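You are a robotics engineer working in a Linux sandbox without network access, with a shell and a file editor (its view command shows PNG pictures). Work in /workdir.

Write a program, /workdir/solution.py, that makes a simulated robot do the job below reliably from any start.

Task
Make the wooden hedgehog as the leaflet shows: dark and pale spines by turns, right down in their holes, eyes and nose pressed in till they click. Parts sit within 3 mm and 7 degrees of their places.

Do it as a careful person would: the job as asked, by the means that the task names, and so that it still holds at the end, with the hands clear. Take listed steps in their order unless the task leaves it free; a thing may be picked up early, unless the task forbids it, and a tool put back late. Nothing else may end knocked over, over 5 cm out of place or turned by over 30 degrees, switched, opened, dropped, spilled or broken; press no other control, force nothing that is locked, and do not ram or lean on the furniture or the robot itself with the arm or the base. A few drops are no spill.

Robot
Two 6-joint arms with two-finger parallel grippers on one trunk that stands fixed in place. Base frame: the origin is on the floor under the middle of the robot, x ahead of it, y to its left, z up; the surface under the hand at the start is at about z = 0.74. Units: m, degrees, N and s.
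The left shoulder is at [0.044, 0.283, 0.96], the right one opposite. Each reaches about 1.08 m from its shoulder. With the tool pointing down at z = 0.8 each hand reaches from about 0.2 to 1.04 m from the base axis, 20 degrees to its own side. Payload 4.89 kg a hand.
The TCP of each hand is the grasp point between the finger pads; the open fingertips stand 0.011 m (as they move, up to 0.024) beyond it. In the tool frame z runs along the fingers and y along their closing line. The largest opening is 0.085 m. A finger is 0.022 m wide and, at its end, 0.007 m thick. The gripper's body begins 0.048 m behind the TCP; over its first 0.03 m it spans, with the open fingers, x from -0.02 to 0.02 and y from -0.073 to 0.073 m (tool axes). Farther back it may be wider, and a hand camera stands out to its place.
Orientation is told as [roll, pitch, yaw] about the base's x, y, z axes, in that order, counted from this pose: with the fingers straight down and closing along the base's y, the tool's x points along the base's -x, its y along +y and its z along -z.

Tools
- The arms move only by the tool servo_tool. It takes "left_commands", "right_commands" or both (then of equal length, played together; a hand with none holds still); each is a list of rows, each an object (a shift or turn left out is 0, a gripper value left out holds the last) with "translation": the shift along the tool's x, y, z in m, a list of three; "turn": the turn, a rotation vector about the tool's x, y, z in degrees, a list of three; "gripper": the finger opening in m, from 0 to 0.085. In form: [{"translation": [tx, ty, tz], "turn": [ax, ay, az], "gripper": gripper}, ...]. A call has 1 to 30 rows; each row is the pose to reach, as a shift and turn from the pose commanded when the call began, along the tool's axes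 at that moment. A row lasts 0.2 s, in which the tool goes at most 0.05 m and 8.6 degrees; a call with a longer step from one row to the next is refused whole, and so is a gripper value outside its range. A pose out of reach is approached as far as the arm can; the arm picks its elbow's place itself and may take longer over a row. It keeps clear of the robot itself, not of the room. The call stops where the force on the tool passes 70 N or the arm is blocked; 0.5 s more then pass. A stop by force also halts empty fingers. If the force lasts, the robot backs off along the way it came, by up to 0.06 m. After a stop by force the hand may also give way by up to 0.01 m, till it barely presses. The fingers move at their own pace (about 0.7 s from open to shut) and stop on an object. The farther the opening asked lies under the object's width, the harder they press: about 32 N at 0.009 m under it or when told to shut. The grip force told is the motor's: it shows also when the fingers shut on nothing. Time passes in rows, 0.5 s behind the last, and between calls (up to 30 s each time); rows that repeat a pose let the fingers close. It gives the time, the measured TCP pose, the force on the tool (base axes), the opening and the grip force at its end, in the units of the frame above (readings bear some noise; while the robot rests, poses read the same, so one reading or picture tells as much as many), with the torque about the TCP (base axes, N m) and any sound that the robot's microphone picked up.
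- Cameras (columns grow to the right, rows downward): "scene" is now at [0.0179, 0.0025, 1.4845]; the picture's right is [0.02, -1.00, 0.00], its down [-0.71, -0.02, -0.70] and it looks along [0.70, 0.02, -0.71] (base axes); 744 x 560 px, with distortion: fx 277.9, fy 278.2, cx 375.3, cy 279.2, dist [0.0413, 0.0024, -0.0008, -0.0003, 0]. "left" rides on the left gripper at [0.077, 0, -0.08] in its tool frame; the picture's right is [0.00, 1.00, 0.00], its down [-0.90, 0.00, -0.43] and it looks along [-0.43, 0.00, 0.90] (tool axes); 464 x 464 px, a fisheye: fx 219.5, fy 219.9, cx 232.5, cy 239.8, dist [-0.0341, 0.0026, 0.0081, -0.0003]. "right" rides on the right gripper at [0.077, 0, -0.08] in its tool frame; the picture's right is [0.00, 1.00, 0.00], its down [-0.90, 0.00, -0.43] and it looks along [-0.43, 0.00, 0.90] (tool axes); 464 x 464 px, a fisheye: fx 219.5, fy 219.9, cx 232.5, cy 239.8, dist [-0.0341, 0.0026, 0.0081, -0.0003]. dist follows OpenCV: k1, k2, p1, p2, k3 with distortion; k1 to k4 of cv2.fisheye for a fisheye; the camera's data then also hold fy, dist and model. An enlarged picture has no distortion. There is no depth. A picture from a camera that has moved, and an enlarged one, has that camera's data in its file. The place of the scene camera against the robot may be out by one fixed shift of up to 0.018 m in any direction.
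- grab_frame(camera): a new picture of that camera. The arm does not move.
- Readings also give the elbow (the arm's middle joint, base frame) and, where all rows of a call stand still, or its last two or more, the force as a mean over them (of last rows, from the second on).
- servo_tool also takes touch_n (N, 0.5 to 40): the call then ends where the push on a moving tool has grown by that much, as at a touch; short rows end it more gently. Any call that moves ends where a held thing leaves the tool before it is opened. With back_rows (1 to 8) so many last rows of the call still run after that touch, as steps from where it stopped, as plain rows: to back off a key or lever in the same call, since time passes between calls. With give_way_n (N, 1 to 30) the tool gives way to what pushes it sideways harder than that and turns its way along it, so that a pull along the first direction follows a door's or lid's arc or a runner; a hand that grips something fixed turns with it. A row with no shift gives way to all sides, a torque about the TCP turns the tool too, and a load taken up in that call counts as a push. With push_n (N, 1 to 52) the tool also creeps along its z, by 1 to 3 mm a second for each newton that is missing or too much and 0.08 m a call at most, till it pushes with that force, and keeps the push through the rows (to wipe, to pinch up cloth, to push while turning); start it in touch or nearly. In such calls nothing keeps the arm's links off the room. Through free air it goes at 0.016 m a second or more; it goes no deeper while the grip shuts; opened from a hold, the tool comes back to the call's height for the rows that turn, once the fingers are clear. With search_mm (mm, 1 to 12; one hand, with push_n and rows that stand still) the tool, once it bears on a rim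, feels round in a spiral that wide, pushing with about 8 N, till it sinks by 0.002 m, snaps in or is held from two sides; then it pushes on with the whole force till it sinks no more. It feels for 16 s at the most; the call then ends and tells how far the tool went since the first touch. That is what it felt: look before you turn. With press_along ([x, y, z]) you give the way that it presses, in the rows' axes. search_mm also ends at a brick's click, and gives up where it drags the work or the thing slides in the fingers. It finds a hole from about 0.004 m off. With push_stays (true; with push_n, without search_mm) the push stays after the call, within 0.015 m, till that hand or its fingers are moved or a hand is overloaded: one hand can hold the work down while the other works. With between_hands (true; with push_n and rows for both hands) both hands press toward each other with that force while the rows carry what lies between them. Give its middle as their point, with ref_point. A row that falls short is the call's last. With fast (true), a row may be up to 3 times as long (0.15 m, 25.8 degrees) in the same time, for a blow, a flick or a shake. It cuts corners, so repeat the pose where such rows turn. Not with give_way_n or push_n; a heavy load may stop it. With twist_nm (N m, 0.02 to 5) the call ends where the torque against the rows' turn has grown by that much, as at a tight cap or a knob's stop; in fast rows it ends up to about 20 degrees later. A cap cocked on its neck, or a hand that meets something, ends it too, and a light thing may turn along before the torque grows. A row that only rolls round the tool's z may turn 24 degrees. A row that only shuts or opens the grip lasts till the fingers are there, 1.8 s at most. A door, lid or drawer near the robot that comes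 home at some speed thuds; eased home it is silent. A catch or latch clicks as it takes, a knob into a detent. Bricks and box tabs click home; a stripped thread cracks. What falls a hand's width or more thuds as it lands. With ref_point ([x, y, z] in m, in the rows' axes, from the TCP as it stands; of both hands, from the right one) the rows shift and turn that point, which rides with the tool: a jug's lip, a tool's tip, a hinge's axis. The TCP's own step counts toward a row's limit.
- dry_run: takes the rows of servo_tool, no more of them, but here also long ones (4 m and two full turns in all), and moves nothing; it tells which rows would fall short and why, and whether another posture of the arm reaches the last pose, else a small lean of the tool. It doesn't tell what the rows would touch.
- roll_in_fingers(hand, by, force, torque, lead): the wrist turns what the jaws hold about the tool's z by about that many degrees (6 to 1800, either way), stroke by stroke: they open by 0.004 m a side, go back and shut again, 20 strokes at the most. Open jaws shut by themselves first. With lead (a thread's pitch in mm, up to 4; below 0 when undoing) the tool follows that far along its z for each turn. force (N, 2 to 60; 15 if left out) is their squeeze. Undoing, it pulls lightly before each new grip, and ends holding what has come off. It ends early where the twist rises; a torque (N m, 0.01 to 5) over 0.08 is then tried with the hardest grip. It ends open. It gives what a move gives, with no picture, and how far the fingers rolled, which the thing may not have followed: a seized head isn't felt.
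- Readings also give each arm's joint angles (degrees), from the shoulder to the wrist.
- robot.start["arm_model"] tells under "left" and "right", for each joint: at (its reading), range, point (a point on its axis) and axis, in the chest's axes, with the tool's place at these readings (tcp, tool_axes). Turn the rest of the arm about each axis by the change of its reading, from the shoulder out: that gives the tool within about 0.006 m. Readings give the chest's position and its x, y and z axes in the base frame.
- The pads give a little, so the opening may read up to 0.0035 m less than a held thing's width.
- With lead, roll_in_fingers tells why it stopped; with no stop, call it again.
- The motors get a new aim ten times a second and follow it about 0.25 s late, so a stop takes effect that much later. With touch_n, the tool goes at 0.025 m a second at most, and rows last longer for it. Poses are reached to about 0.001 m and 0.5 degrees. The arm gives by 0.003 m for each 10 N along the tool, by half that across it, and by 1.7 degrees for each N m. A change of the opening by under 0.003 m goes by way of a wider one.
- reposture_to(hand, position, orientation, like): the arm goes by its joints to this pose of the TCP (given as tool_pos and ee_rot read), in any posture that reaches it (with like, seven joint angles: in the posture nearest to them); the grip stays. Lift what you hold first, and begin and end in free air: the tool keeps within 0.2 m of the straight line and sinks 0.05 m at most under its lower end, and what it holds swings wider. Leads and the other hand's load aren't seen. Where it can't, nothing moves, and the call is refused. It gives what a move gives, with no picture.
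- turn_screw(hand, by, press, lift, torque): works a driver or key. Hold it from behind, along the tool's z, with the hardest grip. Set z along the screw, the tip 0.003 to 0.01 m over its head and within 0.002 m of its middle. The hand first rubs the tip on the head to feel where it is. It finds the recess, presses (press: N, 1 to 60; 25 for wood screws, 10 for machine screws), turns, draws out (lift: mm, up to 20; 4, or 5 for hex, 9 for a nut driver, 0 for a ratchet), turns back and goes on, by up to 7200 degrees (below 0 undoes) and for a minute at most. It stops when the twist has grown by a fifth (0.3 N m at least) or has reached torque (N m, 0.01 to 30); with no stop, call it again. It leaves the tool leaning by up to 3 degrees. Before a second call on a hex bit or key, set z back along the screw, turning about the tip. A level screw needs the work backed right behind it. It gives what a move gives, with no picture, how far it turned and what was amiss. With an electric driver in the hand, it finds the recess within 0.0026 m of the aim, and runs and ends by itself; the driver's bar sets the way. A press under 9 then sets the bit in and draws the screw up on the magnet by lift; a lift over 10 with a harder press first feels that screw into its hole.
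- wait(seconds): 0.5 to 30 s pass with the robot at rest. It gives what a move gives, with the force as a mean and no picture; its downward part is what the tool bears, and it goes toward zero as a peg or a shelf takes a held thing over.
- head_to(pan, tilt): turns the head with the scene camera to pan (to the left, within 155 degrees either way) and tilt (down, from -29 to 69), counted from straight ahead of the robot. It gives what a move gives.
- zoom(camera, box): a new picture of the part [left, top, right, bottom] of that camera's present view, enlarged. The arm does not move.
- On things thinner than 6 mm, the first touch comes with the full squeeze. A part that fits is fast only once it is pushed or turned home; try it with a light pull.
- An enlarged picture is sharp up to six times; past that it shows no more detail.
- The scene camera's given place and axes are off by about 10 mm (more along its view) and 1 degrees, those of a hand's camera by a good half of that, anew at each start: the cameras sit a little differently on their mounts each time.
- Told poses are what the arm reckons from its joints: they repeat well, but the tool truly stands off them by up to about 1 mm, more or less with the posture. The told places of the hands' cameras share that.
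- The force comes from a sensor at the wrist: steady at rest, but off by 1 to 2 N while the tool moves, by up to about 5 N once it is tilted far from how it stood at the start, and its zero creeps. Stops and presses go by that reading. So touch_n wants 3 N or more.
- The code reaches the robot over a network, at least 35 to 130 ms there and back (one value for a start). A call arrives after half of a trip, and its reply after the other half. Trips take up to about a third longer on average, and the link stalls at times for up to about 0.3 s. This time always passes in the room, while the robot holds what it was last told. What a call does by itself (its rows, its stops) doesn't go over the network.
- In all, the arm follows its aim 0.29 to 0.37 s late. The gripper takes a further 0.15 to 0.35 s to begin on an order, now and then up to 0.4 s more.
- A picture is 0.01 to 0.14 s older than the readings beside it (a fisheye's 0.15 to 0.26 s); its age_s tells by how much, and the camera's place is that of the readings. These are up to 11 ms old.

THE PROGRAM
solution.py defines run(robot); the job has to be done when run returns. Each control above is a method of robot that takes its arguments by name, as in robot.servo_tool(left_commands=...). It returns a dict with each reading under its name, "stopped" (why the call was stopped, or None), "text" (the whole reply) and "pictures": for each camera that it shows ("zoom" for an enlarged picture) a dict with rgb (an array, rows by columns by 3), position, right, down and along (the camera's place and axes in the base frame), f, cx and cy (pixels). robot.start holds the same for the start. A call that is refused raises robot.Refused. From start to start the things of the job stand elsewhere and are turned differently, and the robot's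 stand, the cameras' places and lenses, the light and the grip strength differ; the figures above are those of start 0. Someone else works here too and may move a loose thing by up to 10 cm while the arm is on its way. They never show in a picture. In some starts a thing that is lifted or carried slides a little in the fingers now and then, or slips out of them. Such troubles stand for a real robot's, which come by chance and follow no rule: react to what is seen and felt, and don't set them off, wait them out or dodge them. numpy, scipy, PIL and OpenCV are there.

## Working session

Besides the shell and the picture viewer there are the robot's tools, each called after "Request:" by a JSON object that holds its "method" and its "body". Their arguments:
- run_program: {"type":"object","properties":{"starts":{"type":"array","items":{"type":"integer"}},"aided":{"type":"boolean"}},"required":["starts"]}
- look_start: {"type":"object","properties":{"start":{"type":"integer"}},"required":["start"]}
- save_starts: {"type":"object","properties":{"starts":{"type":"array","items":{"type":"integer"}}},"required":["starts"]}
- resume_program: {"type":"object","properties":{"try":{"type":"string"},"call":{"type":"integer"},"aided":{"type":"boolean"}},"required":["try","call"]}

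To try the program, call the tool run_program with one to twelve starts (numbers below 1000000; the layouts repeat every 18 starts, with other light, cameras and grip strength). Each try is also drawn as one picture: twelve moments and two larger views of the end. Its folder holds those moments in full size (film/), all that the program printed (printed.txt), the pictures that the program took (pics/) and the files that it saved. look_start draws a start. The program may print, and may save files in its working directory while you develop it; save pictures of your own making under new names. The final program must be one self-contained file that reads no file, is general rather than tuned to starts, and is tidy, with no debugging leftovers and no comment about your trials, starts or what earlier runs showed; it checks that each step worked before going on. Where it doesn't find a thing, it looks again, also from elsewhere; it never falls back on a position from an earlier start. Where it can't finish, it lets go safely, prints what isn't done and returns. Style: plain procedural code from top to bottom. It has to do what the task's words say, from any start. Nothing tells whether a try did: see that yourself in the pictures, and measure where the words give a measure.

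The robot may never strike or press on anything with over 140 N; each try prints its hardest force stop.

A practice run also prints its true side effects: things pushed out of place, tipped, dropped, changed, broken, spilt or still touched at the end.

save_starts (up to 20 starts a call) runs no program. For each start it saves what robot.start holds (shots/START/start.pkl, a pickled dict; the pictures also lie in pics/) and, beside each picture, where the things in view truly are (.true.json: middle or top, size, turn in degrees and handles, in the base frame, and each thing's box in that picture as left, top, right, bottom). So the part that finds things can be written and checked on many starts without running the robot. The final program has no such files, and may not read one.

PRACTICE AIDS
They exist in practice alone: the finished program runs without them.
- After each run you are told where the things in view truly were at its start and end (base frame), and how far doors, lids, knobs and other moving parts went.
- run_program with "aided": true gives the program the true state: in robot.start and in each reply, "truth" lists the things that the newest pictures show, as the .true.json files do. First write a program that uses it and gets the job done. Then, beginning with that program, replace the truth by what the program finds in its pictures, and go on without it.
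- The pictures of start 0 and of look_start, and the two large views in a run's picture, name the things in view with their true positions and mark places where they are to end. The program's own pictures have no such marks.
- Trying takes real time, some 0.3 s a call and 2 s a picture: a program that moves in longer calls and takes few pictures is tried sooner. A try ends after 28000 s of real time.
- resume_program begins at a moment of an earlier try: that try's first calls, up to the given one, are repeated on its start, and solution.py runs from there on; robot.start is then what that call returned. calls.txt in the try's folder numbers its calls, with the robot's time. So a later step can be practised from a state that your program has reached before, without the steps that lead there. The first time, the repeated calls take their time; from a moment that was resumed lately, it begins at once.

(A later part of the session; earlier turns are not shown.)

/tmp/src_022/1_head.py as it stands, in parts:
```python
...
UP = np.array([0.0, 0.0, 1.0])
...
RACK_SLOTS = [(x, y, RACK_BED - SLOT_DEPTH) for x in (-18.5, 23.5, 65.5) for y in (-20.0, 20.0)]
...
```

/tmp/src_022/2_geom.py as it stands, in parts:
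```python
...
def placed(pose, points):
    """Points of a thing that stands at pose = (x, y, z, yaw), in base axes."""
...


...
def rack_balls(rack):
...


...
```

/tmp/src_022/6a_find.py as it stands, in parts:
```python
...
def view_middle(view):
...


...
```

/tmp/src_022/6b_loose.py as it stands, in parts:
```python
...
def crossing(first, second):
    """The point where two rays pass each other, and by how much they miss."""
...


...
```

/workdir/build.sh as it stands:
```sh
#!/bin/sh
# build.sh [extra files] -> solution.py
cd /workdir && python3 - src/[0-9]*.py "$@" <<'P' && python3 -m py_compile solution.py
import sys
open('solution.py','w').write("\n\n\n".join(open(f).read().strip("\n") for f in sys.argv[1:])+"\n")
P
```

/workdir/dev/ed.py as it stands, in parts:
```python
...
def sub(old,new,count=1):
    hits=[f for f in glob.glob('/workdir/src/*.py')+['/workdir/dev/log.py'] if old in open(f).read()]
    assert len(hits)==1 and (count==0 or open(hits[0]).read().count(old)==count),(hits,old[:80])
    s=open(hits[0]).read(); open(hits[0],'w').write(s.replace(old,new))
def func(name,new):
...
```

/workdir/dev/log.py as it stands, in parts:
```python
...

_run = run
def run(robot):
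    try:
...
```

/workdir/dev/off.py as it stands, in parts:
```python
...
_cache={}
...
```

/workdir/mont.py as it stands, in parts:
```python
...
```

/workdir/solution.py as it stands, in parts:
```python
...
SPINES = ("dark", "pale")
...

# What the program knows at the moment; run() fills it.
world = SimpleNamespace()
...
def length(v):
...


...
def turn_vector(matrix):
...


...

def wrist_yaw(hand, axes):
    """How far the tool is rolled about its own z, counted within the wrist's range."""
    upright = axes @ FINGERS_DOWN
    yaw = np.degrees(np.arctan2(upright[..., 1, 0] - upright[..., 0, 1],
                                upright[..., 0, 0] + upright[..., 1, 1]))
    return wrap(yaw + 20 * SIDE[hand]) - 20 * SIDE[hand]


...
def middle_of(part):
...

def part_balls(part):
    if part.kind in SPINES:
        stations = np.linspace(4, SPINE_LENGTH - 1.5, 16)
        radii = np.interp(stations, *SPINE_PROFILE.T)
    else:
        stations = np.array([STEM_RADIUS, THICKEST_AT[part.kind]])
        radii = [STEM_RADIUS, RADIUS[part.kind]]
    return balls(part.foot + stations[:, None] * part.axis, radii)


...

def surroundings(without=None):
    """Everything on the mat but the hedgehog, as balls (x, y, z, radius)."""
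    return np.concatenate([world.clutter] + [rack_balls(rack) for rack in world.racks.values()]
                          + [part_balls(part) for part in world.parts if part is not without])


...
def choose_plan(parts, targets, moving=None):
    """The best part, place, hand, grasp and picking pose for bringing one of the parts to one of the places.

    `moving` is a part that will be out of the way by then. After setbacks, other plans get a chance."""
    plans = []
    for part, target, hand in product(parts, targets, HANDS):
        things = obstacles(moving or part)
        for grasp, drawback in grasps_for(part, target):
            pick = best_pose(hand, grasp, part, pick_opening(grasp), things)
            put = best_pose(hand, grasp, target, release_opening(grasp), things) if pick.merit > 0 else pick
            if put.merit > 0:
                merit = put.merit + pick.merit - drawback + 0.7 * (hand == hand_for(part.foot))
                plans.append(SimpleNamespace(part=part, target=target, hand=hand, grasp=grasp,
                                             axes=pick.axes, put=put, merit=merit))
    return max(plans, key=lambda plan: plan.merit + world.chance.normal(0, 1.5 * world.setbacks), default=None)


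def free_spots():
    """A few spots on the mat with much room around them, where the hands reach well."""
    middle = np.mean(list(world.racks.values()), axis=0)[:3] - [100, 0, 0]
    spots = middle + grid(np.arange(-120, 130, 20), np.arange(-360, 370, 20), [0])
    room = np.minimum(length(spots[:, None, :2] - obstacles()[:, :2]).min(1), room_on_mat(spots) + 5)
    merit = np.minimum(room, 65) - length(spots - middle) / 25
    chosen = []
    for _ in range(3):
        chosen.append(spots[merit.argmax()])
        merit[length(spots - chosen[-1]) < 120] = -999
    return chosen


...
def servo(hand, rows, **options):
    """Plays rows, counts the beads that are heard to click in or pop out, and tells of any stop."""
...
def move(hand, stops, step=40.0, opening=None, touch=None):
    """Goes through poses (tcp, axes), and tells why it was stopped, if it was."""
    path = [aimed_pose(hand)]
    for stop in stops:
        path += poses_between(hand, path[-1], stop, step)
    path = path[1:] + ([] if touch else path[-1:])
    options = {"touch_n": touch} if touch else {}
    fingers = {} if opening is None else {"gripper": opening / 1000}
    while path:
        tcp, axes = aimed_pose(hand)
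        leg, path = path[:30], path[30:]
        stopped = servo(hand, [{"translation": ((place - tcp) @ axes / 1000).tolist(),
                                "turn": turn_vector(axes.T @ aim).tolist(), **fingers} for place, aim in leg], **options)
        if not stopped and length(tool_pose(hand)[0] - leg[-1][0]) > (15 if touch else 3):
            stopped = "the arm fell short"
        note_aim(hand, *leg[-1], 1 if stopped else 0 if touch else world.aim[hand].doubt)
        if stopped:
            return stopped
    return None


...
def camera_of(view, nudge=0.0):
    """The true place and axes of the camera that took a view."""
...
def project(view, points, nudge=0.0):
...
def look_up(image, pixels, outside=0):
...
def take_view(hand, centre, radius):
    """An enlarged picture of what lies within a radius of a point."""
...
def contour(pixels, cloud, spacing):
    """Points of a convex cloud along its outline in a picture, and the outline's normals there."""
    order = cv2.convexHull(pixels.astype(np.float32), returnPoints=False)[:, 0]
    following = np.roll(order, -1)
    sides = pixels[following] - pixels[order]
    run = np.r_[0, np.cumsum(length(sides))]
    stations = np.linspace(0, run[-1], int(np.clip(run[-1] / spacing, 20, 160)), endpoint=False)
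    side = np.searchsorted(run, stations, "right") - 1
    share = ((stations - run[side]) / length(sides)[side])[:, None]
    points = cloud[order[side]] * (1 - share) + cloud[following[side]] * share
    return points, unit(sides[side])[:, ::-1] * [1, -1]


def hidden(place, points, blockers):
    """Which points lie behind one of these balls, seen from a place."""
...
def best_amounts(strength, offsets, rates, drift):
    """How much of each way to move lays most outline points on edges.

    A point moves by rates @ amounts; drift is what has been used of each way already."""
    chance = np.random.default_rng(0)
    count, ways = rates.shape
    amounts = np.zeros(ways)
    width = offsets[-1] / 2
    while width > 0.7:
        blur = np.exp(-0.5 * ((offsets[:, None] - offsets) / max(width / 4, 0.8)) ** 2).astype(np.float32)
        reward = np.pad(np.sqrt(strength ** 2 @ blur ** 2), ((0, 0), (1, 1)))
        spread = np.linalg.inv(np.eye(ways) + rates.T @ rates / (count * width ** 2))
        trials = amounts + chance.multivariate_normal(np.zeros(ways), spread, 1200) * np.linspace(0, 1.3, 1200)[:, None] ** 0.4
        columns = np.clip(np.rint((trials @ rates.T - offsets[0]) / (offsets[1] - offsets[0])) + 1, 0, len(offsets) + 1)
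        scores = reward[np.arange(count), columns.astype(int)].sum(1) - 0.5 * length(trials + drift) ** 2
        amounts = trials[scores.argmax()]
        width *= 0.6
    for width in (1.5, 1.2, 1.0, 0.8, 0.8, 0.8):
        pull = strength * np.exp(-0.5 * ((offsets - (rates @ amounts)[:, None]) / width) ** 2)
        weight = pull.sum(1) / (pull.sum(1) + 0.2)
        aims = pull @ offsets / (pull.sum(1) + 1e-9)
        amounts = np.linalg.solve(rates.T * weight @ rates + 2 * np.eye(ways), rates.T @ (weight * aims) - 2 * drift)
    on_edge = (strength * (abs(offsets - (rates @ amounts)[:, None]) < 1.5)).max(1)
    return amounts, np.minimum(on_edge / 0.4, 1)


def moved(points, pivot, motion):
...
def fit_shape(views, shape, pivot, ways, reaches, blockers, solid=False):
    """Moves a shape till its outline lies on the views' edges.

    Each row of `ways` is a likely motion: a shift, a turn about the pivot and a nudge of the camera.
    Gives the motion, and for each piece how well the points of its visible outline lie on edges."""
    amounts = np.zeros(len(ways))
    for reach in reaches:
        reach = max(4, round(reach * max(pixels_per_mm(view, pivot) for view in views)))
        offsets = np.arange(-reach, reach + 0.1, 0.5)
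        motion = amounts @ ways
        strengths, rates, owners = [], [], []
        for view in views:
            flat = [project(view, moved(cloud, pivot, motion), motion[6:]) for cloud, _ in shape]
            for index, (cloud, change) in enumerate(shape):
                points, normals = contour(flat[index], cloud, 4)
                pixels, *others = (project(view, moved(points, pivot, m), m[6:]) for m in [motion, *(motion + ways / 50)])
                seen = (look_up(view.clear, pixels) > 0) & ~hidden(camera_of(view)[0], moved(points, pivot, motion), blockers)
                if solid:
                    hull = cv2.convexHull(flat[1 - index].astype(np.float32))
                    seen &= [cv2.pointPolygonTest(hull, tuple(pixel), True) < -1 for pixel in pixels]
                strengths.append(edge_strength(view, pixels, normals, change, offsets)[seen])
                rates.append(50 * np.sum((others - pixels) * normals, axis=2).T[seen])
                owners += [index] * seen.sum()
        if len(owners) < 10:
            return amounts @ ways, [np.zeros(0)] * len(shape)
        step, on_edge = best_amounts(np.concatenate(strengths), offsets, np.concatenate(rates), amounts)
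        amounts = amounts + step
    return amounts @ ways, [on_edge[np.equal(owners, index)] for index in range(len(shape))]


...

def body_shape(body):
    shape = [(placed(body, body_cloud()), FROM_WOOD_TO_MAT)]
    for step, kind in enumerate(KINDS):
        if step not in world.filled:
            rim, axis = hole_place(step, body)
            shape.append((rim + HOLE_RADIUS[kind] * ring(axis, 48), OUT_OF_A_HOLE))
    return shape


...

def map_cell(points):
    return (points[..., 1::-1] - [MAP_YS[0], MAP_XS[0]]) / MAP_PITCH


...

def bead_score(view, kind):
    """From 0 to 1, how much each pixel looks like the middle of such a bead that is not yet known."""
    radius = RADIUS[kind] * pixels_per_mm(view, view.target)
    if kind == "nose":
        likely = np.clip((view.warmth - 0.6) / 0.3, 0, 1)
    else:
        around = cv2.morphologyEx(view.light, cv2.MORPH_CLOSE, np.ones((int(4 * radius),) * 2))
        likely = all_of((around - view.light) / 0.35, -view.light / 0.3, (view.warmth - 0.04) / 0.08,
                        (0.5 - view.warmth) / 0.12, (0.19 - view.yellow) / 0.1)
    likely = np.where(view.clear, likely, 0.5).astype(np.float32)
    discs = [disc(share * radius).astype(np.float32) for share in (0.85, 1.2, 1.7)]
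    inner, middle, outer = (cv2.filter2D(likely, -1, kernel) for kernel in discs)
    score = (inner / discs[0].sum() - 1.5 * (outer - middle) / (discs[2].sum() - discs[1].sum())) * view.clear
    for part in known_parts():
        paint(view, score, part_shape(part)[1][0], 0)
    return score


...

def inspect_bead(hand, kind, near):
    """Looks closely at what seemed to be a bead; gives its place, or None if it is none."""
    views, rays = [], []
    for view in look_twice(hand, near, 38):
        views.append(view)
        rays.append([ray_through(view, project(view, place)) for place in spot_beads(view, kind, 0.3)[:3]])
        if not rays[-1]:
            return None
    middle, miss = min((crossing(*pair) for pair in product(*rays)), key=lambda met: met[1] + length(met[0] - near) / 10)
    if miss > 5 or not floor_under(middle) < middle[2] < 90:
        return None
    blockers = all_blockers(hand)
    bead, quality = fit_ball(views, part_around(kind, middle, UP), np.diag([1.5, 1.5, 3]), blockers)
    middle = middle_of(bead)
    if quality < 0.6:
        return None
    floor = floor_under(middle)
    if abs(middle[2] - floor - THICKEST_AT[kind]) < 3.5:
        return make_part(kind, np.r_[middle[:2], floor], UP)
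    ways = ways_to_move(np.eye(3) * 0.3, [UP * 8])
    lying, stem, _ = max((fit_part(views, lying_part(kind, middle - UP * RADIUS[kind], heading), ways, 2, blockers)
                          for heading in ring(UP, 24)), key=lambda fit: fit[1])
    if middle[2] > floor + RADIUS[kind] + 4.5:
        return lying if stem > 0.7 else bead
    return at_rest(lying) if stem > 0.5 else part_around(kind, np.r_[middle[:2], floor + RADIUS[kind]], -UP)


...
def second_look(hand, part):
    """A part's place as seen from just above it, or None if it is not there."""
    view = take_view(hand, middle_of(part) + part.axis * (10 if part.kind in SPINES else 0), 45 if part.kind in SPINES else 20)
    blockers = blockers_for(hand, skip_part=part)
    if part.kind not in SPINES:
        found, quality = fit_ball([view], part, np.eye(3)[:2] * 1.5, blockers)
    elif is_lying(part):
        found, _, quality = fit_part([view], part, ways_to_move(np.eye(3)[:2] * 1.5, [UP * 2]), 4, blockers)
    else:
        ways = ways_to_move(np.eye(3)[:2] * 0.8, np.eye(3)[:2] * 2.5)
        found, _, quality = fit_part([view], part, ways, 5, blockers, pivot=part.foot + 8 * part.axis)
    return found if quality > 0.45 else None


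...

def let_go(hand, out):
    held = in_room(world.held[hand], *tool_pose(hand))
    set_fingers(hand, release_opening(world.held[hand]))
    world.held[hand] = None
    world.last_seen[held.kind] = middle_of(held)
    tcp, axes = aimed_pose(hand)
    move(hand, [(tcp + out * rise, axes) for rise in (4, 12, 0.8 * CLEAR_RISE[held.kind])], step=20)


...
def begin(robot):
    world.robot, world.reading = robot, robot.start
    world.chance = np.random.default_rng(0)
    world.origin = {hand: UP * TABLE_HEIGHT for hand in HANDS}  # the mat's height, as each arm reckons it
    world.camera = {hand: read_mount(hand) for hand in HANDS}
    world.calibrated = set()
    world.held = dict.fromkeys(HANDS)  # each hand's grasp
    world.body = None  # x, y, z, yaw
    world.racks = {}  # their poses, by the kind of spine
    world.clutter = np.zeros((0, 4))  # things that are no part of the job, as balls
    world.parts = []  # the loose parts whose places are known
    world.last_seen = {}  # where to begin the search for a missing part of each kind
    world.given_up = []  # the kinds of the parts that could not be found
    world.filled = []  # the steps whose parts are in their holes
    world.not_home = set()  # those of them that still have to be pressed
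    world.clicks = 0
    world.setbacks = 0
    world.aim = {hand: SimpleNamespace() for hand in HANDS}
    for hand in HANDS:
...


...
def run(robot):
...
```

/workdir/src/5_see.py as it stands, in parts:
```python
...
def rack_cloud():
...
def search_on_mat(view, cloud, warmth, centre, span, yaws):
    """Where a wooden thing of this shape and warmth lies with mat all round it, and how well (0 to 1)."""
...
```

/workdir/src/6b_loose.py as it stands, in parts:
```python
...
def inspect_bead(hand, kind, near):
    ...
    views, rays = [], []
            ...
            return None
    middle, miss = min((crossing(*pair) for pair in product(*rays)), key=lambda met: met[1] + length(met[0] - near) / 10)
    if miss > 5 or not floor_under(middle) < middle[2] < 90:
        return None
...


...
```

```bash
cd /workdir && cat > /tmp/e.py <<'E'
exec(open('/workdir/dev/ed.py').read())
def take(name):
    for f in glob.glob('/workdir/src/*.py'):
        s='\n'+open(f).read()
        if '\ndef %s('%name in s:
            a=s.index('\ndef %s('%name)+1; b=s.find('\n\n\n',a); b=len(s) if b<0 else b
            func(name,''); return s[a:b].strip('\n')+'\n\n\n'
def before(name,anchor):
    text=take(name); sub('def %s('%anchor,text+'def %s('%anchor)
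before('hand_for','wrist_yaw')
before('map_cell','surroundings')
before('room_on_mat','surroundings')
before('all_of','bead_score')
before('at_rest','inspect_bead')
sub('''    run = np.r_[0, np.cumsum(length(sides))]
    stations = np.linspace(0, run[-1], int(np.clip(run[-1] / spacing, 20, 160)), endpoint=False)
    side = np.searchsorted(run, stations, "right") - 1
    share = ((stations - run[side]) / length(sides)[side])[:, None]
''','''    corners = np.r_[0, np.cumsum(length(sides))]
    stations = np.linspace(0, corners[-1], int(np.clip(corners[-1] / spacing, 20, 160)), endpoint=False)
    side = np.searchsorted(corners, stations, "right") - 1
    share = ((stations - corners[side]) / length(sides)[side])[:, None]
''')
sub('''        stopped = servo(hand, [{"translation": ((place - tcp) @ axes / 1000).tolist(),
                                "turn": turn_vector(axes.T @ aim).tolist(), **fingers} for place, aim in leg], **options)
''','''        rows = [{"translation": ((place - tcp) @ axes / 1000).tolist(),
                 "turn": turn_vector(axes.T @ aim).tolist(), **fingers} for place, aim in leg]
        stopped = servo(hand, rows, **options)
''')
sub('''        trials = amounts + chance.multivariate_normal(np.zeros(ways), spread, 1200) * np.linspace(0, 1.3, 1200)[:, None] ** 0.4
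        columns = np.clip(np.rint((trials @ rates.T - offsets[0]) / (offsets[1] - offsets[0])) + 1, 0, len(offsets) + 1)
        scores = reward[np.arange(count), columns.astype(int)].sum(1) - 0.5 * length(trials + drift) ** 2
        amounts = trials[scores.argmax()]
''','''        guesses = amounts + chance.multivariate_normal(np.zeros(ways), spread, len(boldness)) * boldness
        columns = np.rint((guesses @ rates.T - offsets[0]) / (offsets[1] - offsets[0])).clip(-1, len(offsets)) + 1
        scores = reward[np.arange(count), columns.astype(int)].sum(1) - 0.5 * length(guesses + drift) ** 2
        amounts = guesses[scores.argmax()]
''')
sub('''    count, ways = rates.shape
''','''    boldness = np.linspace(0, 1.3, 1200)[:, None] ** 0.4
    count, ways = rates.shape
''')
sub('''                pixels, *others = (project(view, moved(points, pivot, m), m[6:]) for m in [motion, *(motion + ways / 50)])
                seen = (look_up(view.clear, pixels) > 0) & ~hidden(camera_of(view)[0], moved(points, pivot, motion), blockers)
''','''                pixels, *others = (project(view, moved(points, pivot, varied), varied[6:])
                                   for varied in [motion, *(motion + ways / 50)])
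                seen = look_up(view.clear, pixels) > 0
                seen &= ~hidden(camera_of(view)[0], moved(points, pivot, motion), blockers)
''')
sub('''    view = take_view(hand, middle_of(part) + part.axis * (10 if part.kind in SPINES else 0), 45 if part.kind in SPINES else 20)
''','''    beyond, radius = (10, 45) if part.kind in SPINES else (0, 20)
    view = take_view(hand, middle_of(part) + part.axis * beyond, radius)
''')
sub('''    world.parts = []  # the loose''','''    world.foreign = world.mat_from = world.mat_to = None  # their map, and the mat's bounds
    world.parts = []  # the loose''')
sub('run() fills it','begin() tells what is in it')
sub('''def let_go(hand, out):
''','''def let_go(hand, out):
    """Opens the fingers just clear of their part and draws back from it."""
''')
sub('''def body_shape(body):
''','''def body_shape(body):
    """The body's outline and its empty holes."""
''')
sub('''def part_balls(part):
''','''def part_balls(part):
    """A part as a row of balls (x, y, z, radius)."""
''')
E
python3 /tmp/e.py && ./build.sh && python3 dev/lint.py && grep -n -B3 -A3 "^# -----" solution.py | head -120; grep -n -i -E "trial|start |layout|earlier|debug" solution.py
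```

```text
no doc begin
no doc run
long 1290 121 middle, miss = min((crossing(*pair) for pair in product(*ray
Counter({'body': 45, 'held': 23, 'filled': 15, 'parts': 12, 'racks': 12, 'origin': 11, 'reading': 8, 'camera': 8, 'not_home': 8, 'clicks': 6, 'last_seen': 6, 'robot': 5, 'aim': 5, 'setbacks': 4, 'calibrated': 4, 'given_up': 4, 'mat_from': 3, 'mat_to': 3, 'clutter': 3, 'foreign': 3, 'chance': 2})
1958 lines
14-from scipy.optimize import least_squares
15-from scipy.spatial.transform import Rotation
16-
17:# ---------------------------------------------------------------- the robot
18-
19-HANDS = ("left", "right")
20-SIDE = {"left": 1, "right": -1}
--
37-WATCH_POST = np.array([-50.0, 290.0, 235.0])  # from the body
38-WATCH_YAW, WATCH_PITCH = -80.0, -40.0
39-
40:# ---------------------------------------------------------------- the kit
41-
42-# The body is the hull of two ellipsoids (centre, half axes); its snout points along its -x.
43-BODY_LUMPS = np.array([[[22.07, 0, 14.11], [59.96, 49.92, 45.41]],
--
99-world = SimpleNamespace()
100-
101-
102:# ---------------------------------------------------------------- geometry
103-
104-def length(v):
105-    return np.linalg.norm(v, axis=-1)
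--
331-    return least
332-
333-
334:# ---------------------------------------------------------------- choosing grasps
335-# A grasp is a part's place in the tool's axes.
336-
337-def grip_span(grasp):
--
506-    return part
507-
508-
509:# ---------------------------------------------------------------- moving
510-
511-def tool_pose(hand):
512-    tcp = np.array(world.reading[hand + "_tool_pos"]) * 1000 - world.origin[hand]
--
653-    return go_over(hand, tcp, axes, opening)
654-
655-
656:# ---------------------------------------------------------------- pictures
657-
658-def read_mount(hand):
659-    """Where the hand's camera is said to sit on the tool."""
--
765-    return take_view(hand, point, radius)
766-
767-
768:# ---------------------------------------------------------------- fitting shapes to pictures
769-# A shape is a list of convex pieces. Each is a cloud of points, with the change of colour
770-# that is expected outward across its outline (None for any change).
771-
--
982-    return best[1], best[0]
983-
984-
985:# ---------------------------------------------------------------- finding things
986-
987-def wide_views(hand):
988-    """Views of the table from high up, from one place after another."""
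--
1137-    world.foreign = stuff
1138-
1139-
1140:# ---------------------------------------------------------------- finding loose parts
1141-
1142-def hand_near(point):
1143-    """The hand that is nearer to a point at the moment."""
--
1378-    return True
1379-
1380-
1381:# ---------------------------------------------------------------- handling parts
1382-
1383-def forget(part):
1384-    world.parts = [other for other in world.parts if other is not part]
--
1681-    return world.clicks > clicks or firm and (all_clicked or seat.kind in SPINES)
1682-
1683-
1684:# ---------------------------------------------------------------- bringing the body within reach
1685-# The body is too wide and smooth for the fingers, so it is led by its nose. It then moves like a
1686-# barrow: along its own length, or round the place where its weight rests.
1687-
--
1814-        world.not_home.add(NOSE_STEP)
1815-
1816-
1817:# ---------------------------------------------------------------- the job
1818-
1819-def carry_out(plan, step, entry):
1820-    """Makes one planned move; tells whether the part got to where it should."""
```

```bash
cd /workdir && cat > /tmp/rk.py <<'E'
exec(open('/workdir/dev/off.py').read())
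for d in sorted(glob.glob('/workdir/runs/0[12]*/log.pkl'))[-24:]:
    run=d.split('/')[-2]
    L=pickle.load(open(d,'rb')); _cache.clear(); _cache[run]=L
    racks=L[-1]['state']['racks']
    if isinstance(racks,list) or len(racks)<2: continue
    out=[]
    for i,z in enumerate(L):
        if z['tag']=='find_rack':
            v=view(run,i); rack=min(racks.values(),key=lambda r:length(r[:2]-v.target[:2]))
            board=np.median(look_up(v.light,project(v,rack_balls(rack)[:,:3])))
            stems=project(v,placed(rack,RACK_SLOTS)[:,None]+np.arange(25,70,3)[:,None]*UP)
            w=view(run,i-1); sc=search_on_mat(w,rack_cloud(),0.42,view_middle(w),150,(-12,0,12))[1]
            out.append('%s d=%.2f edge=%.2f score=%.2f'%(z['hand'],np.median(look_up(v.light,stems))-board,z['dots'][0][1],sc))
    print(run,*out)
E
python3 /tmp/rk.py
```

```text
018_start12 left d=-1.07 edge=0.95 score=0.71 right d=-0.13 edge=0.93 score=0.80
018_start13 left d=-1.07 edge=0.96 score=0.62 right d=-0.07 edge=0.96 score=0.78
018_start4 left d=-1.09 edge=0.96 score=0.74 right d=-0.12 edge=0.95 score=0.80
018_start6 left d=-1.11 edge=0.96 score=0.73 right d=-0.15 edge=0.94 score=0.79
019_start10 left d=-1.11 edge=0.95 score=0.74 right d=-0.15 edge=0.96 score=0.81
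019_start4 left d=-1.08 edge=0.96 score=0.73 right d=-0.14 edge=0.96 score=0.81
020_start12 left d=-1.06 edge=0.96 score=0.73 right d=-0.12 edge=0.95 score=0.80
020_start16 left d=-1.07 edge=0.96 score=0.76 right d=-0.14 edge=0.95 score=0.81
020_start3 left d=-1.06 edge=0.96 score=0.67 right d=-0.10 edge=0.95 score=0.75
021_start1 left d=-1.14 edge=0.97 score=0.80 right d=-0.16 edge=0.93 score=0.68
021_start15 left d=-1.09 edge=0.96 score=0.80 right d=-0.13 edge=0.96 score=0.76
021_start2 left d=-1.10 edge=0.96 score=0.77 right d=-0.11 edge=0.96 score=0.76
021_start5 left d=-1.13 edge=0.96 score=0.78 right d=-0.14 edge=0.96 score=0.82
022_start20 left d=-1.09 edge=0.97 score=0.76 right d=-0.10 edge=0.95 score=0.73
022_start22 left d=-1.02 edge=0.96 score=0.74 right d=-0.10 edge=0.95 score=0.77
022_start26 left d=-1.09 edge=0.96 score=0.76 right d=-0.13 edge=0.96 score=0.82
022_start33 left d=-1.07 edge=0.96 score=0.70 right d=-0.12 edge=0.95 score=0.81
```

```bash
cd /workdir && cat > /tmp/e.py <<'E'
exec(open('/workdir/dev/ed.py').read())
sub('''    middle, miss = min((crossing(*pair) for pair in product(*rays)), key=lambda met: met[1] + length(met[0] - near) / 10)
''','''    crossings = [crossing(*pair) for pair in product(*rays)]
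    middle, miss = min(crossings, key=lambda met: met[1] + length(met[0] - near) / 10)
''')
sub('''_run = run
''','''def _tb(fn):
    def w():
        try: return fn()
        except Exception:
            print(traceback.format_exc()); raise
    return w
survey, make_hedgehog = _tb(survey), _tb(make_hedgehog)
_run = run
''')
E
python3 /tmp/e.py && ./build.sh dev/log.py
```

```text
(no output)
```

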